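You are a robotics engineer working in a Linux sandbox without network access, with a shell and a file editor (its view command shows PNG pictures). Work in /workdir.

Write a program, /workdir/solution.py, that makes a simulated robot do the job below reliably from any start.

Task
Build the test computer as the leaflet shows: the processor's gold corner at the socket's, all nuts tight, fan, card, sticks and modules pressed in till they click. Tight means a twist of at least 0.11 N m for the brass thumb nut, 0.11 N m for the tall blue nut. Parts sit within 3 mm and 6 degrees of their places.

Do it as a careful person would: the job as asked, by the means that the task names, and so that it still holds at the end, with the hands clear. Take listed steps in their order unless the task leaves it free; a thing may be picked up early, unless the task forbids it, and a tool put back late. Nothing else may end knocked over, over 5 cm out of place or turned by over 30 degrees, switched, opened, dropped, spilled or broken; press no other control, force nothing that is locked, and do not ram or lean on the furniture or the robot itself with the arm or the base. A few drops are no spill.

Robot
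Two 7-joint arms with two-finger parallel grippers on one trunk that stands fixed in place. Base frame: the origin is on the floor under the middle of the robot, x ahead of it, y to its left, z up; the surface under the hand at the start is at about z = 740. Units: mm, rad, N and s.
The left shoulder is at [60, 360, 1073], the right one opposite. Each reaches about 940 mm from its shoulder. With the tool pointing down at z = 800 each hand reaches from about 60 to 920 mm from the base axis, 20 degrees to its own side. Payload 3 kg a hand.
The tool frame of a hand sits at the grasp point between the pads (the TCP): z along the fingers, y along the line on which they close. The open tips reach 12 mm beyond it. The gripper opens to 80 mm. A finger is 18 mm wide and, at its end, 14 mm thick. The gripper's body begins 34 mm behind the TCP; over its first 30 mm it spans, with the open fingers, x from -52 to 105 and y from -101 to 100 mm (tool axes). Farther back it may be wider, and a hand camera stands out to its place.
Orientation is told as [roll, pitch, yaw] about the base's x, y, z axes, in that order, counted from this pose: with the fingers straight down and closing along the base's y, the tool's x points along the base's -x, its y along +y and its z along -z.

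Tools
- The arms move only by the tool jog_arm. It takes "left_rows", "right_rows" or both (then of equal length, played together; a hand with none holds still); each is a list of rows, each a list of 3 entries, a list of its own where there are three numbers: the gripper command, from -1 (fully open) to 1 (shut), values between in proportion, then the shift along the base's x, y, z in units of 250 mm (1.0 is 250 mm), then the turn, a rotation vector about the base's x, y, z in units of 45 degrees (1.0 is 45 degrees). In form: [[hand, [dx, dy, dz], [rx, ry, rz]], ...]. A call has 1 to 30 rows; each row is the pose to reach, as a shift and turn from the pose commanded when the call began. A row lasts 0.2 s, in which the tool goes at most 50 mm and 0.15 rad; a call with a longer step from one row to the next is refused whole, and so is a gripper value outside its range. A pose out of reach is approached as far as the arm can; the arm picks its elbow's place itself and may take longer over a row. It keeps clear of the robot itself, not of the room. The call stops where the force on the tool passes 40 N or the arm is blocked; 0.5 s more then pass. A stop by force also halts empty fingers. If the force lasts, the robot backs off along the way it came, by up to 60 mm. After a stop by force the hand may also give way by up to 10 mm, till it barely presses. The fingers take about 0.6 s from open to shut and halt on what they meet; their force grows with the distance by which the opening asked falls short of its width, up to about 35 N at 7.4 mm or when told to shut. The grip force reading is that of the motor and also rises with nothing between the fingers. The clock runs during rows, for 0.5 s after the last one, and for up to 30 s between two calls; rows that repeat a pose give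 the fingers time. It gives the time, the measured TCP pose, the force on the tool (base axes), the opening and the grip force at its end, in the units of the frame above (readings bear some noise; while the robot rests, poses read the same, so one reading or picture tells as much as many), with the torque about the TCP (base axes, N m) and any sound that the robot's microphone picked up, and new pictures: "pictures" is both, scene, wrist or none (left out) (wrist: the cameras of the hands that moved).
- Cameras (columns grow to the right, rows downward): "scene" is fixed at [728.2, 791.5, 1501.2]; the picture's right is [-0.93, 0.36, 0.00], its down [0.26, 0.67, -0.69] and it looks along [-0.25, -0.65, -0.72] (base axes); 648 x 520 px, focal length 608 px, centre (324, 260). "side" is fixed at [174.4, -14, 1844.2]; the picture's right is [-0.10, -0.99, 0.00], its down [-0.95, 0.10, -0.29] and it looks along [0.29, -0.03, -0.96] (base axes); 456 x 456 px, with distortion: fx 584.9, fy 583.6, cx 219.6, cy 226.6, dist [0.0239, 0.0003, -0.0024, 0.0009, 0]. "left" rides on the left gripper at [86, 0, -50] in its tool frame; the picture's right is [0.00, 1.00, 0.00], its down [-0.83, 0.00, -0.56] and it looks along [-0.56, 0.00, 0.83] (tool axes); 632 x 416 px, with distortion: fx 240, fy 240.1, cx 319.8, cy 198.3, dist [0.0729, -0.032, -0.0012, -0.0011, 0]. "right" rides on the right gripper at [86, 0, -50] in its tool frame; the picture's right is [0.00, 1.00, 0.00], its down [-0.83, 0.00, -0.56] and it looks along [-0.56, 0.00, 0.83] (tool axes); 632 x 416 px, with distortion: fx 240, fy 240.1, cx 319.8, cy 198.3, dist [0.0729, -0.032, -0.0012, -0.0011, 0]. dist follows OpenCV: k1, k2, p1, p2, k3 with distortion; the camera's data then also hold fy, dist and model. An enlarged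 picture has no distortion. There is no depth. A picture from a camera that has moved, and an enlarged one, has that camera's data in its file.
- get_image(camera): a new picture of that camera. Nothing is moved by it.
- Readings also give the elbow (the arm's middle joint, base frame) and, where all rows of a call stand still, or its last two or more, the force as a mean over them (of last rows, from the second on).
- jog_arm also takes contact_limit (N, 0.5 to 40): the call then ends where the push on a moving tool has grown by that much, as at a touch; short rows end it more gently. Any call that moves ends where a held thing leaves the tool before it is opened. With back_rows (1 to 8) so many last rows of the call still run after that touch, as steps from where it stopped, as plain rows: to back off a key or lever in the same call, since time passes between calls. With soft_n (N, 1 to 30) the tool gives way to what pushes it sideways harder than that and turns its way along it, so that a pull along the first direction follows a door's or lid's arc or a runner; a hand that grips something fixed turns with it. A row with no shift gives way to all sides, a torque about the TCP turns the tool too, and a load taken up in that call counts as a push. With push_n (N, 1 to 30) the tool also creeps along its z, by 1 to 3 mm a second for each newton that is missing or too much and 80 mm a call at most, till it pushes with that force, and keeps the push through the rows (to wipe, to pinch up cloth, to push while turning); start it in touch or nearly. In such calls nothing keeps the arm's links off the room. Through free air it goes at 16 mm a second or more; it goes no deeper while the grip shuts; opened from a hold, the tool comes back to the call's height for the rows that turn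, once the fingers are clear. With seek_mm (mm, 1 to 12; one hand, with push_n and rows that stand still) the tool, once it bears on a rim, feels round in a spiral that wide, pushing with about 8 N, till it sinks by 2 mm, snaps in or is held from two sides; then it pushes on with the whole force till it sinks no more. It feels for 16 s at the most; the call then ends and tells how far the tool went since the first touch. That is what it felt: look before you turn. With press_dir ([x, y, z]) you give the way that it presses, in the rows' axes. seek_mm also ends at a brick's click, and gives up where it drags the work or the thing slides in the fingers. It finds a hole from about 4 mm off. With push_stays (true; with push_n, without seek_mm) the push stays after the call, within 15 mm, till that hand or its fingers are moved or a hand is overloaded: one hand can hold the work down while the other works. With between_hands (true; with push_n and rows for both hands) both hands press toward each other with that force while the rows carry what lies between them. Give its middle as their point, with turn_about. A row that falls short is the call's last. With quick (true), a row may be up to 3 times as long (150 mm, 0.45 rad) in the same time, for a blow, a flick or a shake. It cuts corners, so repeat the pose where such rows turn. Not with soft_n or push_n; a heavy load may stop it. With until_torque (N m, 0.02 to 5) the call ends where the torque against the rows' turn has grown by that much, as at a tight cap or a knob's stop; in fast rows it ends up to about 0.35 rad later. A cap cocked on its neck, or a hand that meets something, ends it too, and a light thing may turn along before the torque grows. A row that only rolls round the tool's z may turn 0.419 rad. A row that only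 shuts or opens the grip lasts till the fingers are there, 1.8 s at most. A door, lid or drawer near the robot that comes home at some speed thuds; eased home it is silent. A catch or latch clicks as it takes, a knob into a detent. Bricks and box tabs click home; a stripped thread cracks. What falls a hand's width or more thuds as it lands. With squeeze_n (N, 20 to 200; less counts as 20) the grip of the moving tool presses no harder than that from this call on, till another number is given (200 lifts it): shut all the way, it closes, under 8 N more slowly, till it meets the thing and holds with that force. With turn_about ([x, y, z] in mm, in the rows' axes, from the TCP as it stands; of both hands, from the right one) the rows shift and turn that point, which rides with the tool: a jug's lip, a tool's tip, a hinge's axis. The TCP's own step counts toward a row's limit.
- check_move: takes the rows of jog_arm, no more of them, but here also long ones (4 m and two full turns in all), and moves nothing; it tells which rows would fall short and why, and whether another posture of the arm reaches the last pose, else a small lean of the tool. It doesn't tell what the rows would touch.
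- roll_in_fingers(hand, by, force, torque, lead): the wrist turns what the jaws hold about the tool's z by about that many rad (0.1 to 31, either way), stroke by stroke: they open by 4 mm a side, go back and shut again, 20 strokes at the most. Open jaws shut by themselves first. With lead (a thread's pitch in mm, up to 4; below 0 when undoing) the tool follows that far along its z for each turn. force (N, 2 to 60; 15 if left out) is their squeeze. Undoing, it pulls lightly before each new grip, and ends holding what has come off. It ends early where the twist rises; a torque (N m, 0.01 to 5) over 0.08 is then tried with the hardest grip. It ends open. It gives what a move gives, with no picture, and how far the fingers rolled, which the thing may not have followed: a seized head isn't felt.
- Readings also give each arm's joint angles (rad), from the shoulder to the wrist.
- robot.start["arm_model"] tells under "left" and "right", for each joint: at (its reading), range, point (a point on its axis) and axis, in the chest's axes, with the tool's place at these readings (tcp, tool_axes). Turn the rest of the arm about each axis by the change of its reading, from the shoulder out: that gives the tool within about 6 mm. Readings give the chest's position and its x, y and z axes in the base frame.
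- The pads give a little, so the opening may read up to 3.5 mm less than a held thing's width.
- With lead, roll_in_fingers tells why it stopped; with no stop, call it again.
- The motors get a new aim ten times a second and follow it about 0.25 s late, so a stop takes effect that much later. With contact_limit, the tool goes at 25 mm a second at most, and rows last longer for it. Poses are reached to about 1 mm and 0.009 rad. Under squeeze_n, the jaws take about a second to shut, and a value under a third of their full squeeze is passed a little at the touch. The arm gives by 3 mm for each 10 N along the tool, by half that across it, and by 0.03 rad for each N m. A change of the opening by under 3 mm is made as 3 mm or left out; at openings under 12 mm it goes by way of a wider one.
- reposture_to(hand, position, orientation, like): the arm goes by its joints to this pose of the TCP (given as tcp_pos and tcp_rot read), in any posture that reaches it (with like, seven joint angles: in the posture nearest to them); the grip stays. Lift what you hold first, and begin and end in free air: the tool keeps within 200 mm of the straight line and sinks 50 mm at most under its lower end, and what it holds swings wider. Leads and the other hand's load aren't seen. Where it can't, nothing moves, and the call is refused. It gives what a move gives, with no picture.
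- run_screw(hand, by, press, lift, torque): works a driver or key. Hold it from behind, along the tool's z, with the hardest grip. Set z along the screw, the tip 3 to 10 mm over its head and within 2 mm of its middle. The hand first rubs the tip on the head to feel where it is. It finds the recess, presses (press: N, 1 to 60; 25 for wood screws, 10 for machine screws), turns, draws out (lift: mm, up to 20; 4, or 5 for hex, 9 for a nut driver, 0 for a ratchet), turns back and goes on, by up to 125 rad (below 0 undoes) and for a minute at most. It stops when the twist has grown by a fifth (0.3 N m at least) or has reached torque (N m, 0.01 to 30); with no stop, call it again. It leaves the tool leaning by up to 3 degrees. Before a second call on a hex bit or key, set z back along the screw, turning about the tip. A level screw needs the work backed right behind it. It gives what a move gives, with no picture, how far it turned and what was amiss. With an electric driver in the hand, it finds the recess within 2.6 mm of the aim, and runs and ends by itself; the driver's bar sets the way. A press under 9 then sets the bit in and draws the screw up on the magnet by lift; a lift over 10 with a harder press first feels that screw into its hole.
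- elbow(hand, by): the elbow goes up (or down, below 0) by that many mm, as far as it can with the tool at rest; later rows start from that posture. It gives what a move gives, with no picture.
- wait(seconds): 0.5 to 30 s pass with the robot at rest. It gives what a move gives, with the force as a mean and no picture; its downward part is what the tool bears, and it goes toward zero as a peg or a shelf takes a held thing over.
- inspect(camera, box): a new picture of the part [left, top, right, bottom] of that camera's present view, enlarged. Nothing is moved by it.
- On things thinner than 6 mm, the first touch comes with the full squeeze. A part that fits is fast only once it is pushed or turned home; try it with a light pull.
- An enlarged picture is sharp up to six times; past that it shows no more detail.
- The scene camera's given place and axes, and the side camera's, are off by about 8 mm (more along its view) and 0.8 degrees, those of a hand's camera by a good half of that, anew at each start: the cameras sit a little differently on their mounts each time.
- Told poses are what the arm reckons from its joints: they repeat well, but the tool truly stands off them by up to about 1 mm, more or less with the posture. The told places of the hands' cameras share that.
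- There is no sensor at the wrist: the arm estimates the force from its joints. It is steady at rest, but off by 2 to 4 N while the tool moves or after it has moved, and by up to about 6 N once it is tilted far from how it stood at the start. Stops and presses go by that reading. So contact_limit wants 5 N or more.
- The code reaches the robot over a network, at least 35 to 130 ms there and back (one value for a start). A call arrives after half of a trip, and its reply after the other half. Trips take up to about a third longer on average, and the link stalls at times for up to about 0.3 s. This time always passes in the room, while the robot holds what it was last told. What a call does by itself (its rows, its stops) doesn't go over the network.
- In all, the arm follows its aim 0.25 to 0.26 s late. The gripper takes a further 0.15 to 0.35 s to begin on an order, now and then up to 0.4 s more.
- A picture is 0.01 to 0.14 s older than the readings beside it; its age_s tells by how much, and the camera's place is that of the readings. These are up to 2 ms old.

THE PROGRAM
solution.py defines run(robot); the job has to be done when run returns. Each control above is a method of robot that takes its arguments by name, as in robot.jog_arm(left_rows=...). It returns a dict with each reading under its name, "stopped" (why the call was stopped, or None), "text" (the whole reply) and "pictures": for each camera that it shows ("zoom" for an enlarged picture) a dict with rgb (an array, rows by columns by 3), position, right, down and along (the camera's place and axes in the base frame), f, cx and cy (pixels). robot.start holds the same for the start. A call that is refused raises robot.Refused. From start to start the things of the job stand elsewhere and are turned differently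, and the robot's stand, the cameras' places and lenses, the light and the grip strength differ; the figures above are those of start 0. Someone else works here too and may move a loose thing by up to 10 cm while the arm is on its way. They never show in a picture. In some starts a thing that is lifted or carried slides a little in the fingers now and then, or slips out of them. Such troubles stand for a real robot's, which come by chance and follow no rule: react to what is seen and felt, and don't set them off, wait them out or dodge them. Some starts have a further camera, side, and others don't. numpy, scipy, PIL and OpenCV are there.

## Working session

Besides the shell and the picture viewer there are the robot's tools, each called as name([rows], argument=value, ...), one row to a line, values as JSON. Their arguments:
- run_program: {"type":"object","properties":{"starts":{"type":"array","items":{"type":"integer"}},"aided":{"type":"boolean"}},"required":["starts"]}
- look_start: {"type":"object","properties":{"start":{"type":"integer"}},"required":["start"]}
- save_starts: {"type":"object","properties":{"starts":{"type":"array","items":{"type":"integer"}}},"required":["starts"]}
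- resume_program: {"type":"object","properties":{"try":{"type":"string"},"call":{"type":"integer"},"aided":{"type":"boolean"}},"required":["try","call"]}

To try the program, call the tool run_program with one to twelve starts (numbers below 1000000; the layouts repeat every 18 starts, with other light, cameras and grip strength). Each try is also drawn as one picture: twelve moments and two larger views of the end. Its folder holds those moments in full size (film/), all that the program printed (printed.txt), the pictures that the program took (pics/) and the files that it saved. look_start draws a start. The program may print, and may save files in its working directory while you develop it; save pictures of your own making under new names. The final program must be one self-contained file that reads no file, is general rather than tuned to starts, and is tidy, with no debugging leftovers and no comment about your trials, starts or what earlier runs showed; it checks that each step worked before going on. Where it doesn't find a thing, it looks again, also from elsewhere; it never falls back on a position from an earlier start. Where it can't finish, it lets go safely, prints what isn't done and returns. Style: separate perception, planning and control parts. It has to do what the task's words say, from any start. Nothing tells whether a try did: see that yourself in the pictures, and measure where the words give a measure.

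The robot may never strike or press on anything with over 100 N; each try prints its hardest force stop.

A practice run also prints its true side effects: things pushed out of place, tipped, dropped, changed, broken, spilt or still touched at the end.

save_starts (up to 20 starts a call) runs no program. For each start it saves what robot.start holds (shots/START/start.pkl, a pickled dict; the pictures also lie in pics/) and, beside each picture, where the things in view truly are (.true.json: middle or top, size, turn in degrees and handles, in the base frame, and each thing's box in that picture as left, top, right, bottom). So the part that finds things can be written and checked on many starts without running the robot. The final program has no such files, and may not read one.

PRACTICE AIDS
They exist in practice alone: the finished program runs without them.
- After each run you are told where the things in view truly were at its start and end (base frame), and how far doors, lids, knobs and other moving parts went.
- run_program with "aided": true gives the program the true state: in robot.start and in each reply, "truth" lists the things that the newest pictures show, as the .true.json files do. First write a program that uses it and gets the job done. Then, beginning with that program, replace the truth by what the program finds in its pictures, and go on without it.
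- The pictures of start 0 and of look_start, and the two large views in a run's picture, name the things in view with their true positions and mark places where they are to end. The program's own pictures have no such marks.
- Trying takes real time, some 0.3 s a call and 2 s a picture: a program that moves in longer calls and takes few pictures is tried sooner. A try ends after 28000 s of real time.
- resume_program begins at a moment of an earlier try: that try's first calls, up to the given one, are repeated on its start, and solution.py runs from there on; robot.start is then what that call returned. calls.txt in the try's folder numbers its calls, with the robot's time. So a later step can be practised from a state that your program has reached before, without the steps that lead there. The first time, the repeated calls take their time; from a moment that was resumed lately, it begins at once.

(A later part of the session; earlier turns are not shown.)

```bash
cd /workdir; cat src/54_handling.py
```

```text
# ---------------------------------------------------------------------------
# Control: moving, taking and fitting parts
# ---------------------------------------------------------------------------

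REST_POSES = {'left': tool_pose((620, 480, 1040)), 'right': tool_pose((620, -360, 1040))}
TOUCH_N, FEEL_N, PRESS_N = 6, 8, 30
THREAD_PITCH, NUT_TRAVEL = 0.8, 5.2
# A nut whose corners pry the shut pads apart by this much bears about twice the twist that counts as tight.
PRYING = 0.45


class Handling:
    """What the hands can do with the parts."""

    def __init__(self, link, hands, scene):
        self.link, self.hands, self.scene = link, hands, scene
        self.planner = Planner(scene, {side: hand.arm for side, hand in hands.items()})

    # Moving and looking

    def travel(self, hand, target, load=None, opening=None):
        """Go to a pose over all that stands in the way; the other hand makes room first."""
        for other in self.hands.values():
            if other is not hand and length(other.position - REST_POSES[other.side][:3, 3]) > 20:
                self.follow_route(other, REST_POSES[other.side])
        self.planner.busy_side = hand.side
        self.follow_route(hand, target, load, opening)

    def follow_route(self, hand, target, load=None, opening=None):
        points = [body_skin()[::3], finger_skin(OPEN, 40.0, 0.0)[::3]]
        if load:
            points.append(carry(load.pose, load.thing.kind.skin))
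        passage = self.planner.setting(load and load.thing).passage(
            hand.side, hand.joints, hand.aim, target, np.vstack(points), bool(load))
        rise, *stops = passage.stops[1:]
        if opening is not None:
            if length((rise - hand.aim)[:2, 3]) < 1 and length(turn_between(rise, hand.aim)) < 1:
                self.move(hand, rise)
            hand.opening = opening
        self.move(hand, rise, *stops, load=load)
        if passage.onward:
            hand.take_posture(passage.onward[0], passage.posture)
            self.move(hand, *passage.onward, load=load)

    def move(self, hand, *targets, load=None, **options):
        """A move through free air, which has to arrive."""
        stopped = hand.go(*targets, **options)['stopped']
        if not stopped and 3 < length(hand.position - targets[-1][:3, 3]) < 20 and length(hand.reading('ft_force')) < 8:
            stopped = hand.go(targets[-1], **options)['stopped']
        if load:
            load.check()
        if length(hand.position - targets[-1][:3, 3]) > 4 or length(turn_between(hand.pose, targets[-1])) > 3:
            raise Trouble(f'the {hand.side} hand did not arrive: {stopped or "out of reach"}')

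    def look_at(self, target, distance, **wishes):
        """Bring a camera to bear on a point; gives its hand."""
        stance = self.planner.setting().vantage(np.asarray(target, float), distance, **wishes)
        if stance.side is None:
            raise Trouble('no camera gets to see that place')
        self.travel(self.hands[stance.side], stance.tool, opening=OPEN)
        return self.hands[stance.side]

    def look_around(self, hand):
        view = hand.view()
        self.scene.take_in(view, hand.view)
        return view

    def examine(self, thing):
        """Look at a doubtful part from three sides; False if it is not there."""
        kind, spot, views = thing.kind, thing.middle, []
        for yaw in (-75, 0, 75):
            hand = self.look_at(spot, 170 + kind.radius, yaw=yaw, pitch=6)
            view = hand.view(spot + (kind.radius + 25) * STAR)
            views.append(view.behind(self.scene.blockers([thing])))
        return resolve(views, self.scene, thing)

    def check_build(self, hand, place=None, load=None):
        if not measure_build(hand, self.scene, place, load):
            raise BuildMoved('the build is not where it was')

    # Taking and putting

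    def carry_out(self, transfer):
        hand = self.hands[transfer.pick.side]
        if transfer.hold is None:
            return self.drag(hand, transfer)
        if transfer.place is BOARD_PLACE:
            self.travel(hand, shift(-60, 0, 120) @ transfer.put.tool, opening=OPEN)
            self.check_build(hand)
        load = self.pick(hand, transfer)
        places = self.scene.places_near(load.thing)
        if places and not self.comes_free(load):
            return self.seat(self.straighten, load, places[0], load.origin)
        try:
            self.move(hand, backed(hand.aim, 16), load=load, step=5)
            if transfer.handover:
                load = self.hand_over(load, self.hands[transfer.put.side], transfer.handover)
            if transfer.place:
                self.seat(self.insert, load, transfer.place, transfer.put.part)
            else:
                self.set_down(load, transfer.put.part)
        except Trouble:
            self.planner.shunned += [transfer.pick, transfer.put]
            self.put_back(load)
            raise

    def drag(self, hand, transfer):
        """Draw a part along under the tips of the shut fingers."""
        start, end = transfer.pick.tool, transfer.put.tool
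        self.planner.shunned.append(transfer.pick)
        self.travel(hand, shift(z=20) @ start, opening=0.0)
        self.scene.lose(transfer.thing)
        hand.go(shift(z=-3) @ start, step=3, contact_limit=TOUCH_N)
        hand.go(at_height(end, hand.aim[2, 3]), step=3, push_n=TOUCH_N)
        self.withdraw(hand)

    def pick(self, hand, transfer):
        """Measure a part from close by and shut the fingers on it."""
        thing, hold, stance = transfer.thing, transfer.hold, transfer.pick
        relief = self.planner.setting().relief
        outlook = lookout(stance.tool)
        self.planner.shunned.append(stance)
        self.travel(hand, shift(z=np.clip(8 - relief.sinking(outlook, hold.fingers, 4), 0, 40)) @ outlook,
                    opening=min(OPEN, hold.opening + 16))
        before, thing.doubtful = thing.pose, True
        if not thing.askew and not find_again(hand, self.scene, thing):
            self.scene.lose(thing)
            self.look_around(hand)
            raise Trouble(f'the {thing.kind.name} is not where it was')
        pose = thing.pose @ inverse(before) @ stance.part
        tool = pose @ hold.tool
        blocked = -self.planner.setting(thing).relief.sinking(tool, hold.fingers, 0)
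        if blocked > 1.5:
            raise Trouble(f'there is no room for the hand at the {thing.kind.name}')
        tool = shift(z=max(0.0, blocked)) @ tool
        hand.opening = hold.opening
        self.move(hand, backed(tool, 45), *[backed(tool, 26)] * 2)
        hand.go(*[backed(tool, height) for height in (4, 2.5, 1.2, 0)], step=5, contact_limit=10)
        if hand.position[2] - tool[2, 3] > 2.5:
            raise Trouble(f'the fingers met something at the {thing.kind.name}')
        unstrained = hand.position
        hand.set_fingers(0)
        less, more = (0.55 * hold.pinch.width, 4) if hold.pinch.rough else (3.5, 1.5)
        if not -less < hand.width - hold.pinch.width < more or (thing.fallen and length(hand.reading('ft_force')) > 22):
            hand.set_fingers(hold.opening)
            raise Trouble(f'the fingers did not get the {thing.kind.name}')
        self.planner.shunned.pop()
        thing.doubtful = False
        return Load(hand, thing, hold, hand.give_in(unstrained) @ pose, self.scene.screens)

    def hand_over(self, load, taker, handover):
        """Pass a part to the other hand; gives that hand's load."""
        giver, hold = load.hand, handover.hold

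        def aside(hand, tool):
            return shift(y=210 * hand.arm.sign) @ tool @ shift(z=-70)

        self.travel(giver, aside(giver, handover.part @ load.hold.tool), load)
        self.follow_route(taker, aside(taker, handover.part @ hold.tool), opening=hold.opening + 10)
        if load.update() > 8:
            raise Trouble(f'the {load.thing.kind.name} has slid too far to be handed over')
        giving, taking = handover.part @ inverse(load.pose), handover.part @ hold.tool
        try:
            self.move(giver, giving, giving, load=load)
            self.move(taker, *[taking @ shift(z=-45)] * 2)
            self.move(taker, taking, step=5, contact_limit=10, load=load)
            taker.set_fingers(0)
            if not -3.5 < taker.width - hold.pinch.width < 2.5:
                raise Trouble(f'the other hand did not get the {load.thing.kind.name}')
            grasp = inverse(taker.pose) @ giver.pose @ load.pose
            giver.set_fingers(load.hold.release)
        except Trouble:
            taker.set_fingers(hold.opening + 10)
            taker.go(taker.aim @ shift(z=-50), aside(taker, taking))
            giver.go(aside(giver, giving))
            raise
        giver.go(giving @ shift(z=-70), aside(giver, giving), step=25)
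        taker.go(aside(taker, taking))
        return Load(taker, load.thing, hold, taker.pose @ grasp)

    def lower(self, load, goal, entry, enough=0.0):
        """Bring a part down toward its goal till it touches; gives how far above that it is.

        The fingers keep off the work, if the part gets low enough without that.
        """
        hand, tool = load.hand, goal @ inverse(load.pose)
        start = shift(z=entry + 6) @ tool
        sinking = self.planner.setting(load.thing).relief.sinking(start, load.hold.fingers)
        if sinking < -1:
            raise Trouble(f'there is no room to put the {load.thing.kind.name}')
        self.move(hand, start, start, load=load, step=20)
        sinking += -1.0 if entry + 7 - sinking < enough else 1.5
        hand.go(shift(z=-np.clip(sinking, 0, entry + 8.5)) @ start, step=3, contact_limit=TOUCH_N)
        return self.height(load, goal)

    def height(self, load, goal):
        load.check()
        return (load.hand.pose @ load.pose)[2, 3] - goal[2, 3]

    def let_go(self, load):
        hand = load.hand
        hand.set_fingers(load.hold.release)
        if hand.width > load.hold.release + 1:
            hand.set_fingers(hand.width + 8)
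        self.withdraw(hand)

    def withdraw(self, hand):
        """Up from the work, to where the camera sees it well."""
        work = hand.aim
        self.move(hand, *[backed(work, 28)] * 2, lookout(work), step=14)

    def set_down(self, load, goal):
        """Put a part on the bench, or back into its holder."""
        hand, thing, rough = load.hand, load.thing, load.hold.pinch.rough
        slotted = thing.kind in KEYED and goal[2, 2] > 0.9
        entry = 16 if rough or slotted else 4
        self.travel(hand, shift(z=entry + 25) @ goal @ inverse(load.pose), load)
        if not rough:
            load.update()
        if self.lower(load, goal, entry) > 5 and slotted:
            hand.seek(FEEL_N)
        if self.height(load, goal) > 6 and not rough:
            raise Trouble(f'the {thing.kind.name} met something on its way down')
        thing.pose = at_height(hand.pose @ load.pose, goal[2, 3])
        self.let_go(load)
        if rough or not find_again(hand, self.scene, thing):
            self.scene.lose(thing)

    def put_back(self, load):
        """After a trouble: return the part to where it came from or to a free spot, or else forget where it is."""
        hand, thing = load.hand, load.thing
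        if load.held and load.origin[2, 3] < TABLE + 100:
            with contextlib.suppress(Trouble):
                self.set_down(load, load.origin)
        if load.held:
            spare = self.planner.setting(thing).laying(thing, hand.side, load.hold)
            with contextlib.suppress(Trouble):
                if spare.side:
                    self.set_down(load, spare.part)
        if load.held:
            hand.go(at_height(hand.aim, TABLE), step=4, contact_limit=TOUCH_N)
        if hand.opening == 0:
            thing.pose = hand.pose @ load.pose
            hand.set_fingers(load.hold.release)
            self.scene.lose(thing)

    def seat(self, bring_in, load, place, planned):
        """Get a part onto its stud or into its slot and let go; it may also have clicked or slipped into it."""
        hand, thing, clicks = load.hand, load.thing, self.link.clicks
        spin = inverse(self.planner.goal(place)) @ planned
        spin = turn(z=min(thing.kind.turns, key=lambda yaw: abs(wrap(yaw - heading(spin[:, 0])))))
        try:
            bring_in(load, place, spin)
        except Trouble:
            off = (hand.pose @ load.pose - self.scene.pose_of(place))[:3, 3]
            if length(off[:2]) > 15 or (load.held and self.link.clicks == clicks):
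                raise
        thing.pose = self.scene.pose_of(place) @ spin
        thing.place, thing.done = place, place.fixing == 'press' and self.link.clicks > clicks
        self.let_go(load)
        self.check_seated(hand, thing)

    def insert(self, load, place, spin):
        """Lower a part till it is on its stud or in its slot, and press it if it is held over its middle."""
        hand, clicks = load.hand, self.link.clicks
        presses = place.fixing == 'press' and length(load.hold.pinch.spot[:2]) < 5

        def hover():
            return shift(z=place.entry + 32) @ self.scene.pose_of(place) @ spin @ inverse(load.pose)

        self.travel(hand, hover(), load)
        for _ in range(3):
            for _ in range(3):
                if load.update() < 3:
                    break
                self.move(hand, hover(), load=load)
            if place is not BOARD_PLACE:
                self.check_build(hand, place, load)
            goal = self.scene.pose_of(place) @ spin
            height = self.lower(load, goal, place.entry, place.inside - 7)
            if self.link.clicks == clicks and (presses or height > place.inside):
                hand.seek(PRESS_N if presses else FEEL_N, 3 if height > place.inside else 1)
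                height = self.height(load, goal)
            inside = -2.5 < height <= place.inside and length((hand.pose @ load.pose - goal)[:2, 3]) < 7
            if inside and place.fixing == 'press' and self.link.clicks == clicks:
                self.set_upright(load, (hand.pose @ load.pose)[:3, 3])
            if inside or self.link.clicks > clicks or not self.comes_free(load):
                return
            self.move(hand, at_height(hand.aim, hover()[2, 3] - 20), hover(), load=load, step=10)
        raise Misfit(load.thing, 'does not go in')

    def comes_free(self, load):
        """Lift a part off the build; if it takes the build along, it goes back down."""
        hand, start = load.hand, load.hand.aim
        hand.go(shift(z=9) @ start, step=3)
        free = hand.position[2] > start[2, 3] + 6.5 or hand.reading('ft_force')[2] > -4
        if not free:
            hand.go(start, step=3)
        return free

    def set_upright(self, load, foot):
        """Take the lean out of a held part, with its foot at this point."""
        pose = load.hand.pose @ load.pose
        upright = placed(aligning(pose[:3, 2], UP) @ pose, foot) @ inverse(load.pose)
        load.hand.go(upright, upright, step=1.5)

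    def straighten(self, load, place, spin):
        """Set a part upright that is stuck askew in its place, and press it if it has to click."""
        hand, clicks, goal = load.hand, self.link.clicks, self.scene.pose_of(place) @ spin
        if place.fixing == 'press' and length((load.origin - goal)[:2, 3]) < 4 and load.origin[2, 2] > 0.96:
            self.set_upright(load, goal[:3, 3])
            if self.link.clicks == clicks:
                hand.seek(PRESS_N)

    def check_seated(self, hand, thing):
        """Look whether a part that was just let go is in its place; if not, it counts as lost."""
        place = thing.place
        for second_look in (False, True):
            if second_look:
                self.check_build(hand, place)
            merit, pose = measure_seated(hand, self.scene, thing, place.entry + 4)
            if thing.done or (merit > STILL_THERE and self.scene.sits(place, pose)):
                thing.done = thing.done or not place.fixing
                level = self.scene.pose_of(place)[2, 3]
                thing.pose = at_height(pose, level) if thing.done and place is not BOARD_PLACE else pose
                return
        self.scene.lose(thing)
        raise Trouble(f'the {thing.kind.name} is not in its place')

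    # Making fast

    def make_fast(self, thing):
        if thing.place.fixing == 'screw':
            self.screw_home(thing)
        elif thing.place.fixing == 'press':
            self.press_home(thing)
        else:
            self.check_seated(self.look_at(thing.middle, 170 + thing.kind.radius), thing)

    def press_home(self, thing):
        """Press a part that stands in its slot with shut fingers, till it clicks."""
        stance, clicks = self.planner.setting(thing).crowning(thing), self.link.clicks
        if stance.side is None:
            raise Trouble(f'no hand gets to press the {thing.kind.name}')
        hand, before = self.hands[stance.side], self.scene.base.pose
        self.planner.shunned.append(stance)
        self.travel(hand, shift(z=45) @ stance.tool, opening=0.0)
        self.check_build(hand, thing.place)
        tool = self.scene.base.pose @ inverse(before) @ stance.tool
        self.move(hand, *[shift(z=thing.place.entry + 6) @ tool] * 2, step=20)
        for _ in range(2):
            if self.link.clicks == clicks:
                hand.go(shift(z=-3) @ tool, step=3, contact_limit=TOUCH_N)
                if hand.position[2] > tool[2, 3] - 1.5:
                    hand.press(PRESS_N)
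        thing.done = self.link.clicks > clicks
        hand.opening = 40.0
        self.withdraw(hand)
        self.check_seated(hand, thing)
        if not thing.done:
            raise Misfit(thing, 'did not click')

    def screw_home(self, nut):
        """Turn a nut that sits on its stud, stroke by stroke, till it is tight."""
        sweep = self.planner.setting(nut).sweep(nut)
        if sweep.cost == np.inf:
            raise Trouble(f'no hand gets to turn the {nut.kind.name}')
        hand = self.hands[sweep.side]
        outlook = shift(z=LOOK_BACK - 10) @ Turning(hand, sweep, self.scene.pose_of(nut.place), 0.0).tool(sweep.first)
        self.travel(hand, outlook, opening=sweep.hold.opening)
        self.check_build(hand, nut.place)
        self.check_seated(hand, nut)
        nut.highest = max(nut.highest, self.standing_out(nut))
        turning = Turning(hand, sweep, self.scene.pose_of(nut.place), self.standing_out(nut))
        self.move(hand, *[shift(z=22) @ turning.tool(sweep.first)] * 2)
        hand.go(turning.tool(sweep.first), step=5, contact_limit=10)
        try:
            tight = turning.tighten(self.travel_left(nut))
        finally:
            hand.set_fingers(sweep.hold.opening)
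        self.withdraw(hand)
        self.check_build(hand, nut.place)
        self.check_seated(hand, nut)
        if not tight or self.travel_left(nut) > 2.5:
            raise Trouble(f'the {nut.kind.name} is not tight')
        nut.pose, nut.done = self.scene.pose_of(nut.place), True

    def standing_out(self, thing):
        return max(0.0, (thing.pose - self.scene.pose_of(thing.place))[2, 3])

    def travel_left(self, nut):
        """How far a nut has still to go, by its height and by how far it was seen to come down."""
        return self.standing_out(nut) - np.clip(nut.highest - NUT_TRAVEL, 0, 2)


class Turning:
    """A hand at work on a nut, which is thought to stand so high above its seat."""

    def __init__(self, hand, sweep, seat, height):
        self.hand, self.sweep, self.seat, self.height = hand, sweep, seat[:3, 3], height
        self.span = sweep.first - sweep.last

    def tool(self, yaw):
        return shift(*self.seat + self.height * UP) @ turn(z=yaw) @ self.sweep.hold.tool

    def arc(self, start, end):
        step = 22.5 if lean_of(self.sweep.hold.tool) < 0.5 else 8.0
        return np.linspace(start, end, int(np.ceil(abs(end - start) / step)) + 1)

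    def regrip(self, yaw):
        """The rows that let go at this yaw, turn back and take the nut anew."""
        back = [(self.tool(yaw), self.sweep.hold.opening) for yaw in self.arc(yaw, self.sweep.first)]
        return back + [(back[-1][0], 0.0)]

    def play(self, rows):
        """Play rows that end with the fingers shut on the nut."""
        for start in range(0, len(rows), 30):
            stopped = self.hand.jog(*zip(*rows[start:start + 30]))['stopped']
            if stopped:
                raise Trouble(f'the turning was stopped: {stopped}')
        if abs(self.hand.width - self.sweep.hold.pinch.width + 1) > 2.5:
            raise Trouble('the fingers lost the nut')

    def screw(self, turns):
        rows, yaws = [], self.arc(self.sweep.first, self.sweep.last)
        for _ in range(int(round(turns * 360 / self.span))):
            for yaw in yaws[1:]:
                self.height = max(0.0, self.height - THREAD_PITCH * (yaws[0] - yaws[1]) / 360)
                rows.append((self.tool(yaw), 0.0))
            rows += self.regrip(yaws[-1])
        self.play(rows)

    def stands(self):
        """Whether the nut stands against the full grip, so that its corners pry the pads apart."""
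        widths = [self.hand.width]
        for yaw in self.sweep.first - np.arange(8, min(self.span, 64) + 1, 8):
            self.play([(self.tool(yaw), 0.0)])
            widths.append(self.hand.width)
        self.play(self.regrip(yaw))
        return (widths - np.minimum.accumulate(widths)).max() > PRYING

    def tighten(self, travel):
        """Screw the nut down by so much, and on till it stands in two strokes running."""
        self.play([(self.hand.aim, 0.0)] * 2)
        self.screw(travel / THREAD_PITCH)
        for _ in range(8):
            if all(self.stands() for _ in range(2)):
                return True
            self.screw(0.75)
        return False
```

```bash
cd /workdir; cat src/36_scene.py src/52_eyes.py; cat runs/053_start285/printed.txt | cut -c1-300; ls runs/053_start285 runs/053_start285/pics | head -30; ls runs/053_start285/pics | wc -l
```

```text
# ---------------------------------------------------------------------------
# Perception: what is where
# ---------------------------------------------------------------------------

# A spot to look at, as long as fewer parts of a kind are known than the count.
Lead = namedtuple('Lead', 'kind spot count')


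class Thing:
    """One part. Once it is on the build it has a place, and once it is fast there it is done.

    A doubtful part may lean on something; looked at from several sides, it may turn out to be askew.
    highest is the most by which a nut was seen to stand above its seat.
    """

    def __init__(self, kind, pose, doubtful=False):
        self.kind, self.pose, self.doubtful, self.askew = kind, pose, doubtful, False
        self.place, self.done, self.misfits, self.highest = None, False, 0, 0.0

    @property
    def middle(self):
        return carry(self.pose, self.kind.middle)

    @property
    def fallen(self):
        return self.askew or self.pose[2, 2] < 0.9


def unblocked(view):
    """The pixels that the view's own hand and its load leave free."""
    return ~cover(view, [solid for solids, pose in view.blockers for solid in moved(solids, pose)], 2)


class Scene:
    """The bench with its fixtures, the parts on it and which of its spots have been seen."""

    def __init__(self, tray, leaflet):
        self.tray, self.leaflet = tray, LEAFLET.moved(leaflet)
        self.print_on_leaflet = LEAFLET.moved(leaflet @ ABOVE_MARGIN)
        self.things = []
        self.leads, self.glimpses, self.upset = [], [], set()
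        self.supports = moved([*TRAY.solids, PEDESTAL, *BOARD_REST], tray)
        self.screens = [self.leaflet] + moved(HOLDERS, tray)
        self.fixtures = self.supports + self.screens + moved(NEXT_BENCH, tray)
        self.corner = tray @ shift(BENCH_X[1], BENCH_Y[0])
        self.top = box(BENCH_X, BENCH_Y, (0, 40)).moved(tray)
        self.ground = box(BENCH_X + np.array([8, -8]), BENCH_Y + np.array([8, -8]), (0, 1)).moved(tray)
        spots = carry(tray, [(x, y, 8) for x in np.arange(BENCH_X[0] + 10, BENCH_X[1], 15)
                             for y in np.arange(BENCH_Y[0] + 10, BENCH_Y[1], 15)])
        self.spots = spots[self.leaflet.distance(spots) > 10]
        self.seen = np.zeros(len(self.spots), bool)

    def of(self, kind):
        return [thing for thing in self.things if thing.kind is kind]

    def loose(self, kind=None):
        return [thing for thing in self.things if thing.place is None and kind in (None, thing.kind)]

    def expect(self, kind, spot):
        """Note that one more part of a kind should lie about this spot."""
        self.leads.append(Lead(kind, spot, len(self.of(kind)) + 1))

    def lose(self, thing):
        self.things.remove(thing)
        self.upset.add(thing.kind)
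        self.expect(thing.kind, thing.middle)

    def at(self, place):
        return next((thing for thing in self.things if thing.place is place), None)

    @property
    def base(self):
        """The part that the others are put on: the frame, and later the mainboard."""
        return self.at(BOARD_PLACE) or self.at(FRAME_PLACE)

    def pose_of(self, place):
        return self.base.pose @ inverse(self.base.place.pose) @ place.pose

    def places_near(self, thing):
        """The empty places of a part's kind that lie about where the part is."""
        return [place for places in STEPS for place in places if place.kind is thing.kind and not self.at(place)
                and length(self.pose_of(place)[:2, 3] - thing.middle[:2]) < thing.kind.radius]

    def sits(self, place, pose):
        """Whether a part in this pose is on its stud or in its slot."""
        off = inverse(self.pose_of(place)) @ pose
        skew = min(abs(wrap(heading(off[:, 0]) - yaw)) for yaw in place.kind.turns)
        return (length(off[:2, 3]) < 2.5 and -5 < off[2, 3] < (place.entry if place.fixing else 2.5)
                and angle_between(off[:3, 2], UP) < 5 and (skew < 5 or place.kind.round))

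    def on_build(self, thing):
        """Whether a part lies over the ground plan of the build."""
        return BOARD.bodies[0].distance(carry(inverse(self.base.pose), thing.middle) * (1, 1, 0)) < 1

    def move_build(self, base_pose):
        change = base_pose @ inverse(self.base.pose)
        for thing in self.things:
            if thing.place is not None:
                thing.pose = change @ thing.pose

    def blockers(self, but=()):
        """What can hide something, as a View takes it."""
        return [(thing.kind.bodies, thing.pose) for thing in self.things if thing not in but] + [
            (self.screens, np.eye(4))]

    def support(self, place, kind):
        """The height on which a part of this kind would rest at a place."""
        if kind in (BOARD, FRAME):
            return TABLE + 10 * (kind is BOARD)
        solids = self.supports + [BOARD.bodies[0].moved(board.pose) for board in self.of(BOARD) if board.place]
        return max([TABLE] + [solid.corners[:, 2].max() for solid in solids
                              if solid.distance(np.r_[place[:2], solid.middle[2]]) < 0])

    def settled(self, kind, pose):
        """The nearest pose in which a part rests flat on what is under it."""
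        def tilt(rest):
            return abs(rest[2, 2] - pose[2, 2]) if kind.round else -rest[2, :3] @ pose[2, :3]

        rest = min(kind.rests + [kind.resting(turn(y=180))] * (kind in SQUAT), key=tilt)
        axis = int(np.argmin(np.abs(rest[2, :3]) + (0.3, 0.3, 0)))
        level = turn(z=heading(pose[:, axis]) - heading(rest[:, axis])) @ rest
        middle = carry(pose, kind.middle)
        return shift(*(middle - carry(level, kind.middle))[:2], self.support(middle, kind)) @ level

    def propped(self, kind, pose):
        """Whether a pose has a part lie partly inside a fixture, so that in truth it must lean on that."""
        skin = carry(pose, kind.skin)
        held = kind is BOARD or (kind in KEYED and pose[2, 2] > 0.9)
        return not held and any(solid.distance(skin).min() < -1.5 for solid in self.supports + self.screens)

    def covered(self, board_pose, margin=1):
        """The spots not yet seen where the mainboard may hide a part."""
        local = carry(inverse(board_pose), self.spots) * (1, 1, 0)
        beside = BOARD_REST[0].moved(self.tray).distance(self.spots - 6 * UP) > 4
        return self.spots[~self.seen & beside & (BOARD.bodies[0].distance(local) < margin)]

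    def traces(self, view, kind):
        """The spots where a kind was just glimpsed, or where a view shows its colours on no known part."""
        free = unblocked(view) & cover(view, [self.ground])
        pixels = [pixel for tint in kind.tints
                  for pixel, _ in blobs(view, kind, [tint], self.unexplained(view, [tint]) & free)]
        return [thing.middle for thing in self.glimpses if thing.kind is kind] + [
            view.on_level(pixel, self.support(view.on_level(pixel, TABLE + 25), kind) + 8) for pixel in pixels]

    def unexplained(self, view, tints, but=None):
        """The pixels on the bench where no known part accounts for one of these colours."""
        known = [solid.moved(thing.pose) for thing in self.things for solid in thing.kind.solids
                 if thing is not but and any(tint == solid.tint or tint not in HUES for tint in tints)]
        return (cover(view, [self.top]) & ~cover(view, [self.print_on_leaflet], 2)
                & ~cover(view, known, 1.5 * view.focal / (view.eye[2] - TABLE) + 1))

    def in_sight(self, view, thing):
        """The share of a part that the view should show."""
        points = carry(thing.pose, thing.kind.skin[::max(1, len(thing.kind.skin) // 60)])
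        others = view.behind(self.blockers([thing]))
        return np.mean(view.inside(view.project(points), 2) & ~others.hidden(points))

    def take_in(self, view, closer):
        """Forget the loose parts that a view no longer shows, and add those that it newly shows."""
        for thing in self.loose():
            if self.in_sight(view, thing) > 0.9 and colour_score(view, thing.kind, thing.pose) < 0.12:
                self.things.remove(thing)
        self.glimpses = []
        for kind in KINDS:
            self.add_found(view, closer, kind)
        self.seen |= self.shown(view, self.spots)

    def add_found(self, view, closer, kind):
        def usable(picture):
            return self.unexplained(picture, kind.tints) & ~cover(picture, moved(*view.blockers[0]), 2)

        candidates = search(view, lambda points: closer(points).behind(self.blockers()), kind, usable, self.support,
                            cover(view, [self.ground]))
        while len(self.of(kind)) < kind.count:
            merit, pose = next(candidates, (None, None))
            if merit is None:
                break
            if merit > (THIN_FOUND if kind in KEYED else FOUND):
                doubtful = kind in self.upset or self.propped(kind, pose) or (kind in STUBBY and pose[2, 2] < 0.9)
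                self.things.append(Thing(kind, pose, doubtful))
                self.things[-1].place = FRAME_PLACE if kind is FRAME else None
            elif merit > STILL_THERE:
                self.glimpses.append(Thing(kind, pose))

    def shown(self, view, points):
        """Which points a view shows, near enough to make out a small part."""
        depth = (points - view.eye) @ view.camera[:3, 2]
        steep = (view.eye[2] - points[:, 2]) > 0.68 * np.linalg.norm(points - view.eye, axis=1)
        clear = view.inside(view.project(points), 12) & steep & (depth < view.focal / 0.55)
        clear[clear] = ~view.behind(self.blockers()).hidden(points[clear], 4)
        return clear


def find_tray(view, closer):
    """The parts tray's pose, which tells where the bench's fixtures are; None if it is not shown."""
    found = search(view, closer, TRAY, unblocked, lambda place, kind: TABLE)
    return next((pose for merit, pose in found if merit > FOUND), None)


def find_leaflet(views, tray):
    """The score and the pose of the leaflet's stand."""
    sights = [(view, [LEAFLET_SHEET]) for view in views]
    fits = [fit_shape(sights, tray @ BEHIND_FRAME @ shift(y=y), (12, 18, 0, 0, 0, 3)) for y in range(-120, 121, 24)]
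    return max((fit[::-1] for fit in fits), key=leading)


# ---------------------------------------------------------------------------
# Control: looking and measuring
# ---------------------------------------------------------------------------

def measure_leaflet(hand, tray):
    """The pose of the leaflet's stand, from as many views as that takes."""
    views = []
    for y in (60, 330, 200, 420):
        hand.go(tool_pose(carry(tray, (-70, y, 290)), 0, 12))
        views.append(hand.view())
        score, pose = find_leaflet(views, tray)
        if len(views) > 1 and score > FOUND:
            return pose
    raise Trouble('the leaflet is not to be seen')


def find_again(hand, scene, thing):
    """Measure a loose part closely; False if it is not where it was."""
    kind = thing.kind
    view = hand.view(surroundings(kind, thing.pose, 14)).behind(scene.blockers([thing]))
    tilts = 3 * (kind is BOARD)
    merit, pose = judge([view], kind, thing.pose, loose_doubt(kind, thing.pose, 4, 4, tilts))
    merit, pose = judge([view], kind, pose, loose_doubt(kind, pose, 1, 1, tilts / 3))
    if merit > STILL_THERE:
        thing.pose = pose
    return merit > STILL_THERE


def resolve(views, scene, thing):
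    """Settle from several views whether a doubtful part lies flat or askew; False if it is not there at all."""
    kind = thing.kind

    def usable(view):
        return scene.unexplained(view, kind.tints[:1], thing) & ~cover(view, moved(*view.blockers[0]), 2)

    def likelihood(fit):
        return fit[0] + 0.04 * (kind not in SQUAT and np.trace(fit[1][:3, :3]) > 2.8)

    fits = [identify_askew(views, kind, thing.middle, usable), judge(views, kind, thing.pose, (3,) * 6)]
    centre = colour_centre(views, kind, thing.middle, usable)
    if max(fits, key=leading)[0] < FOUND and 6 < length(centre - thing.middle) < 35 + kind.radius:
        fits.append(identify_askew(views, kind, centre, usable))
    fits += [judge(views, kind, shift(z=place.entry / 2) @ scene.pose_of(place), (5, 5, 5, 8, 8, 8))
             for place in scene.places_near(thing)]
    if kind in KEYED + SQUAT:
        twin = turn(z=180) if kind in KEYED else somersault(kind.middle)
        fits.append(judge(views, kind, max(fits, key=leading)[1] @ twin, (1,) * 6))
    free = max(fits, key=likelihood)
    flat = max((judge(views, kind, pose, loose_doubt(kind, pose, 3, 3))
                for pose in (scene.settled(kind, thing.pose), scene.settled(kind, free[1]))), key=likelihood)
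    tilted = free[0] > flat[0] + 0.08
    merit, pose = free if tilted else flat
    thing.pose, thing.doubtful = tab_sided(views, kind, pose) if kind in UNMARKED else pose, False
    thing.askew = thing.pose[2, 2] < 0 if kind in KEYED and abs(thing.pose[2, 2]) > 0.9 else tilted
    return merit > STILL_THERE


def measure_build(hand, scene, place=None, load=None):
    """Measure where the build stands, most closely about a place; False if it is not about where it was."""
    base, solids = scene.base, scene.base.kind.solids

    def view_of(points):
        view = hand.view(points, load and (load.thing.kind.bodies, load.pose))
        return view.behind(scene.blockers([base, load and load.thing]))

    views = [view_of(surroundings(base.kind, base.pose, 10))]
    fits = [fit_shape([(views[0], solids)], base.pose, (reach, reach, 0, 0, 0, 1 + reach / 4), rounds=4)
            for reach in (4, 14, 35)]
    pose, score = max(fits, key=lambda fit: fit[1] - length((fit[0] - base.pose)[:2, 3]) / 300)
    if score < (STILL_THERE if length((pose - base.pose)[:2, 3]) < 4 else BUILD_FOUND):
        return False
    scene.move_build(pose)
    if place is not None:
        views.append(view_of(carry(scene.pose_of(place), [(x, y, 0) for x in (-30, 30) for y in (-45, 45)])))
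    scene.move_build(fit_shape([(view, solids) for view in views], pose, (1.5, 1.5, 0, 0, 0, 0.5), rounds=2)[0])
    return True


def find_build(hand, scene):
    """Look for the build all round where it was; False if it is not to be seen."""
    base = scene.base
    view = hand.view()
    for x, y in sorted(itertools.product((0, -60, 60), (0, -60, 60, -110, 110)), key=length):
        pose, score = fit_shape([(view, base.kind.solids)], shift(x, y) @ base.pose, (35, 35, 0, 0, 0, 15), rounds=4)
        if score > BUILD_FOUND:
            scene.move_build(pose)
            return True
    return False


def measure_seated(hand, scene, thing, highest):
    """The score of a part in its place and its pose there, up to so high above its seat."""
    kind, seat = thing.kind, scene.pose_of(thing.place)
    seat = min(alike(kind, seat), key=lambda pose: length(turn_between(pose, thing.pose)))
    points = np.vstack([surroundings(kind, shift(z=height) @ seat, 8) for height in (0, highest)])
    view = hand.view(points).behind(scene.blockers([thing]))

    def fit(pose, doubt):
        return refit([view], kind.against_board, pose, level_frame(kind, pose), doubt, most=350)

    fits = [fit(shift(z=height) @ seat, (0.3, 0.3, 3, 0, 0, 0)) for height in np.arange(0, highest + 1, 5)]
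    pose = max(fits, key=lambda fit: fit[1] - abs((fit[0] - thing.pose)[2, 3]) / 80)[0]
    pose, score = fit(pose, (1.5, 1.5, 0, 1.5, 1.5, 0 if kind.round else 3))
    return score, pose


class Sighting:
    """A picture of a held part, with the pose in the tool's axes that fits it best, and the edges that it shows.

    The part is free to have slid and turned between the pads, by about doubt from the guess.
    """

    def __init__(self, hand, kind, guess, doubt, screens=()):
        self.view = hand.view(surroundings(kind, hand.pose @ guess, 10)).behind([(screens, np.eye(4))])
        self.kind, self.tool = kind, hand.pose
        self.pose, self.score = self.locate(kind.against_board, guess, doubt)
        self.pose = self.pose if self.score > STILL_THERE else guess
        self.edges = imprint(self.view, kind, self.tool @ self.pose)

    def fit(self, shape, guess, doubt, rounds):
        pose, score = refit([self.view], shape, self.tool @ guess, self.tool, doubt, rounds=rounds)
        return inverse(self.tool) @ pose, score

    def locate(self, shape, guess, doubt):
        swivel = 0.5 * doubt * (self.kind is BOARD)
        rough, _ = self.fit(shape, guess, (doubt, 0, doubt, swivel, 1.5 * doubt, swivel), 3)
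        return self.fit(shape, rough, (1, 0.4, 1, 0.4, 1.5, 0.4), 2)

    def agreement(self, shape, pose):
        return self.fit(shape, pose, (0.25, 0.25, 0.25, 0, 0, 0), 1)[1]

    def lead_over(self, other):
        """How much better this picture agrees with its own pose than with that of another."""
        return self.score - self.agreement(self.kind.against_board, other.pose)

    def slide_since(self, old):
        """How the part has moved in the tool since an older picture; None if it has not.

        The old picture's own edges tell that best, but on a round part most of them are mere glints.
        """
        if old.edges:
            poses = [self.locate(old.edges, guess, doubt)[0] for guess, doubt in ((old.pose, 5), (self.pose, 1.5))]
            following, followed = max(((self.agreement(old.edges, pose), pose) for pose in poses), key=leading)
            if self.agreement(old.edges, old.pose) > max(0.3, following - 0.1):
                return None
            if following > 0.45 and not self.kind.round:
                return followed @ inverse(old.pose)
        if self.score > STILL_THERE and min(self.lead_over(old), old.lead_over(self)) > 0.15:
            return self.pose @ inverse(old.pose)
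        return None


class Load:
    """A part in a hand: pose is its pose in the tool's axes, kept up by looking at it."""

    def __init__(self, hand, thing, hold, pose, screens=()):
        self.hand, self.thing, self.hold, self.width = hand, thing, hold, hand.width
        self.origin = pose
        self.pose = self.centred(inverse(hand.pose) @ pose)
        self.sighting = Sighting(hand, thing.kind, self.pose, 2, screens)

    def centred(self, pose):
        """The pose as the pads leave it: midway between them and square to them."""
        spot, axis = carry(pose, self.hold.pinch.spot), pose[:3, :3] @ self.hold.pinch.axis
        squaring = np.eye(4) if self.thing.kind is BOARD else aligning(axis, (0, np.sign(axis[1]), 0))
        return shift(spot[0], 0, spot[2]) @ squaring @ shift(*-spot) @ pose

    @property
    def held(self):
        return self.hand.opening == 0 and self.hand.width > (1.0 if self.hold.pinch.rough else max(2.0, self.width - 4))

    def check(self):
        if not self.held:
            raise Trouble(f'the {self.thing.kind.name} slipped out of the fingers')

    def update(self):
        """Look at the part and take account of any sliding; gives how far that has moved its corners."""
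        before, old, corners = self.pose, self.sighting, self.thing.kind.corners
        new = Sighting(self.hand, self.thing.kind, old.pose, 5)
        slide = new.pose @ inverse(before) if old.score < STILL_THERE and new.score > FOUND else new.slide_since(old)
        if slide is not None:
            self.sighting, self.pose = new, self.centred(slide @ before)
        return np.linalg.norm(carry(before, corners) - carry(self.pose, corners), axis=1).max()


Trouble: the build is not where it was.
Trouble: no spacer is to be seen.
Trouble: no spacer is to be seen.
Trouble: no spacer is to be seen.
Trouble: no spacer is to be seen.
Trouble: no spacer is to be seen.
Trouble: no spacer is to be seen.
Trouble: no spacer is to be seen.
Trouble: no spacer is to be seen.
Trouble: no spacer is to be seen.
Trouble: no spacer is to be seen.
Trouble: no spacer is to be seen.
Stopped: the spacer does not get to its place.
Not done: spacer, spacer, mainboard, brass nut, brass nut, brass nut, brass nut, processor, heat sink, blue nut, blue nut, fan, memory stick, memory stick, network card, red module, purple module, yellow module
runs/053_start285:
calls.txt
film
film.png
pics
printed.txt
solution.py

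runs/053_start285/pics:
000_left.json
000_left.png
000_right.json
000_right.png
000_scene.json
000_scene.png
000_side.json
000_side.png
004_zoom.json
004_zoom.png
008_zoom.json
008_zoom.png
009_zoom.json
009_zoom.png
014_zoom.json
014_zoom.png
017_zoom.json
017_zoom.png
018_zoom.json
018_zoom.png
022_zoom.json
378
```

View /workdir/runs/053_start285/film.png

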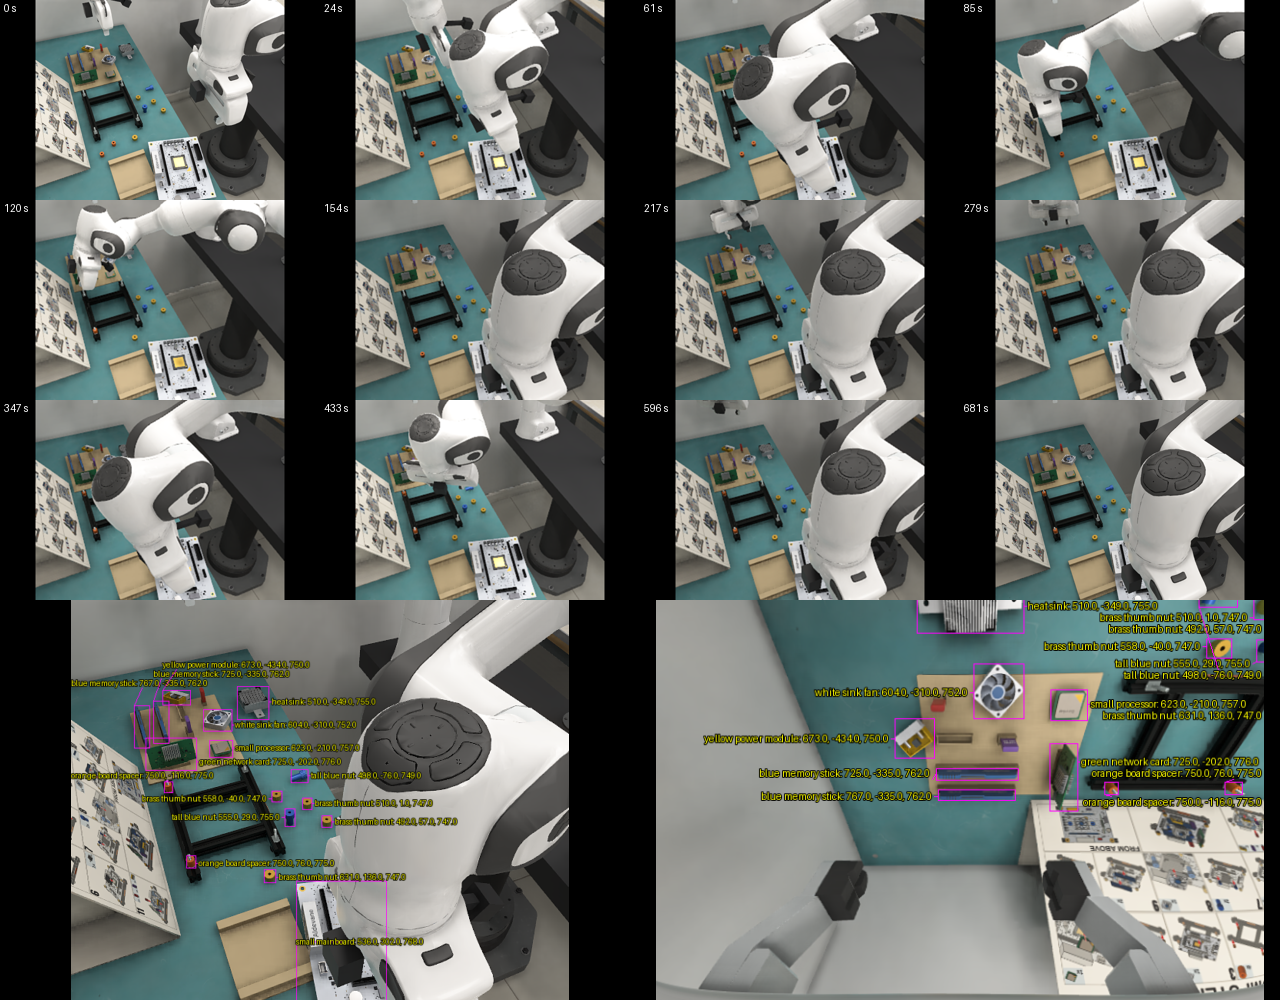

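```bash
cd /workdir; cut -c1-150 runs/053_start285/calls.txt | sed -n '25,200p'; cat dev/sh.py; cat dev/off.py
```

```text
25 25.2 s wait
26 25.3 s inspect
27 27.6 s jog_arm
28 30.2 s jog_arm
29 31.4 s wait
30 31.6 s inspect
31 34.4 s inspect
32 35.1 s inspect
33 36.4 s inspect
34 36.9 s inspect
35 37.2 s inspect
36 37.4 s inspect
37 37.8 s inspect
38 38.2 s inspect
39 38.7 s inspect
40 39.0 s inspect
41 39.4 s inspect
42 39.7 s inspect
43 40.0 s inspect
44 40.2 s inspect
45 40.5 s inspect
46 40.8 s inspect
47 43.3 s jog_arm
48 44.5 s wait
49 44.6 s inspect
50 46.7 s inspect
51 47.6 s inspect
52 48.4 s inspect
53 48.7 s inspect
54 49.0 s inspect
55 49.3 s inspect
56 49.6 s inspect
57 49.9 s inspect
58 52.1 s jog_arm
59 54.6 s jog_arm
60 55.8 s wait
61 56.0 s inspect
62 56.5 s inspect
63 58.7 s inspect
64 60.9 s jog_arm
65 62.1 s wait
66 62.2 s inspect
67 62.8 s inspect
68 63.3 s inspect
69 65.0 s jog_arm
70 66.2 s wait
71 66.3 s inspect
72 73.0 s jog_arm
73 74.2 s wait
74 74.3 s inspect
75 75.6 s jog_arm
76 77.9 s jog_arm
77 79.3 s jog_arm
78 80.5 s wait
79 80.6 s inspect
80 82.1 s jog_arm
81 85.2 s jog_arm
82 86.4 s wait
83 86.6 s inspect
84 86.8 s inspect
85 87.1 s inspect
86 88.4 s jog_arm
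87 91.2 s jog_arm
88 92.6 s jog_arm
89 94.7 s jog_arm
90 95.9 s wait
91 96.0 s inspect
92 107.0 s jog_arm
93 108.2 s wait
94 108.3 s inspect
95 109.7 s jog_arm
96 111.9 s jog_arm
97 113.5 s jog_arm
98 114.7 s wait
99 114.9 s inspect
100 116.4 s jog_arm
101 119.0 s jog_arm
102 120.2 s wait
103 120.3 s inspect
104 121.6 s jog_arm
105 122.8 s wait
106 123.0 s inspect
107 123.4 s inspect
108 126.4 s jog_arm
109 127.6 s wait
110 127.7 s inspect
111 128.9 s jog_arm
112 130.4 s jog_arm
113 131.8 s jog_arm
114 133.9 s jog_arm
115 135.1 s wait
116 135.2 s inspect
117 137.8 s jog_arm
118 140.5 s jog_arm
119 143.2 s jog_arm
120 144.4 s wait
121 144.6 s inspect
122 154.3 s jog_arm
123 157.6 s jog_arm
124 158.8 s wait
125 158.9 s inspect
126 160.2 s jog_arm
127 162.4 s jog_arm
128 164.0 s jog_arm
129 165.2 s wait
130 165.3 s inspect
131 166.8 s jog_arm
132 169.5 s jog_arm
133 170.8 s wait
134 170.9 s inspect
135 171.2 s inspect
136 171.4 s inspect
137 172.7 s jog_arm
138 174.3 s jog_arm
139 181.7 s jog_arm
140 183.3 s jog_arm
141 185.3 s jog_arm
142 186.6 s wait
143 186.7 s inspect
144 187.8 s jog_arm
145 192.9 s jog_arm
146 194.2 s wait
147 194.3 s inspect
148 196.8 s jog_arm
149 198.0 s wait
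150 198.1 s inspect
151 201.0 s jog_arm
152 202.3 s wait
153 202.4 s inspect
154 205.9 s jog_arm
155 209.4 s jog_arm
156 210.6 s wait
157 210.7 s inspect
158 213.7 s jog_arm
159 214.9 s wait
160 215.0 s inspect
161 215.8 s inspect
162 217.4 s jog_arm
163 218.7 s wait
164 218.8 s inspect
165 221.7 s jog_arm
166 222.9 s wait
167 223.0 s inspect
168 226.0 s jog_arm
169 227.2 s wait
170 227.3 s inspect
171 232.2 s jog_arm
172 233.7 s jog_arm
173 235.0 s wait
174 235.1 s inspect
175 235.8 s inspect
176 238.1 s jog_arm
177 239.3 s wait
178 239.4 s inspect
179 239.8 s inspect
180 240.1 s inspect
181 243.0 s jog_arm
182 246.6 s jog_arm
183 247.8 s wait
184 247.9 s inspect
185 250.9 s jog_arm
186 252.1 s wait
187 252.2 s inspect
188 254.7 s jog_arm
189 255.9 s wait
190 256.1 s inspect
191 259.4 s jog_arm
192 262.2 s jog_arm
193 263.4 s wait
194 263.6 s inspect
195 266.5 s jog_arm
196 267.7 s wait
197 267.8 s inspect
198 270.7 s jog_arm
199 271.9 s wait
200 272.0 s inspect
import sys,glob,cv2,numpy as np,re
run,a,b=sys.argv[1],int(sys.argv[2]),int(sys.argv[3]); cols=int(sys.argv[4]) if len(sys.argv)>4 else 4; out=sys.argv[5] if len(sys.argv)>5 else 'a'
fs=sorted((int(re.search(r'/(\d+)_',f[f.index('pics'):])[1]),f) for f in glob.glob(f'/workdir/runs/{run}/pics/*.png'))
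fs=[(n,f) for n,f in fs if a<=n<=b]
W=1600//cols; H=W*416//632
o=np.zeros((H*((len(fs)+cols-1)//cols),W*cols,3),np.uint8)
for k,(n,f) in enumerate(fs):
    im=cv2.imread(f); s=min(W/im.shape[1],H/im.shape[0]); im=cv2.resize(im,None,fx=s,fy=s,interpolation=cv2.INTER_AREA)[:H,:W]
    im=(255*(im/255)**0.75).astype('u1'); cv2.putText(im,str(n),(3,14),0,0.5,(0,255,255),1)
    o[k//cols*H:k//cols*H+im.shape[0],k%cols*W:k%cols*W+im.shape[1]]=im
cv2.imwrite(f'/workdir/v/{out}.png',o); print(len(fs))
exec(open('/workdir/dev/lib.py').read())
import json,os
def rawpic(run,n,cam='zoom'):
    f=f'/workdir/runs/{run}/pics/{n:03d}_{cam}'; d=json.load(open(f+'.json')); d['rgb']=cv2.imread(f+'.png')[...,::-1].copy(); return d
class Off:
    def __init__(s,run):
        ns=s.ns=sorted(int(f.split('/')[-1].split('_')[0]) for f in glob.glob(f'/workdir/runs/{run}/pics/*zoom.png')); cal={'left':ns[:3],'right':ns[3:6]}
        s.run=run; s.start=pickle.load(open(f"/workdir/shots/{run.split('start')[1]}/start.pkl",'rb')); s.told={}; s.cal={}
        for side in('left','right'):
            P=shift(*s.start[side+'_tcp_pos']); P[:3,:3]=Rotation.from_euler('xyz',s.start[side+'_tcp_rot']).as_matrix()
            s.told[side]=inverse(P@DOWNWARD)@told(s.start['pictures'][side])
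        c=f'/tmp/cal_{run}.pkl'
        if os.path.exists(c): s.cal=pickle.load(open(c,'rb'))
        else:
            for side in cal: s.cal[side]=fit_camera([(View(rawpic(run,n),CAMERA_MOUNT),finger_seams(w)) for n,w in zip(cal[side],(14,80,80))])
            pickle.dump(s.cal,open(c,'wb'))
    def tool(s,n,side): return told(rawpic(s.run,n))@inverse(s.told[side])
    def view(s,n,side,w=80):
        T=s.tool(n,side); m,b,_=s.cal[side]
        return View(rawpic(s.run,n),T@m,b,[(finger_solids(w)+HAND_BODY[:1],T)])
def mkscene(tray,lf,base,steps):
    sc=Scene(tray,lf); sc.seen[:]=True
    for place in [FRAME_PLACE]+[p for ps in STEPS[:steps] for p in ps]:
        t=Thing(place.kind,base@place.pose); t.place,t.done=place,True; sc.things.append(t)
    return sc
```

save_starts(starts=[285,288,267])

```text
shots/285: start.pkl, pics/000_scene.true.json, pics/000_right.true.json, pics/000_left.true.json, pics/000_side.true.json
shots/288: start.pkl, pics/000_scene.true.json, pics/000_right.true.json, pics/000_left.true.json, pics/000_side.true.json
shots/267: start.pkl, pics/000_scene.true.json, pics/000_right.true.json, pics/000_left.true.json, pics/000_side.true.json
```

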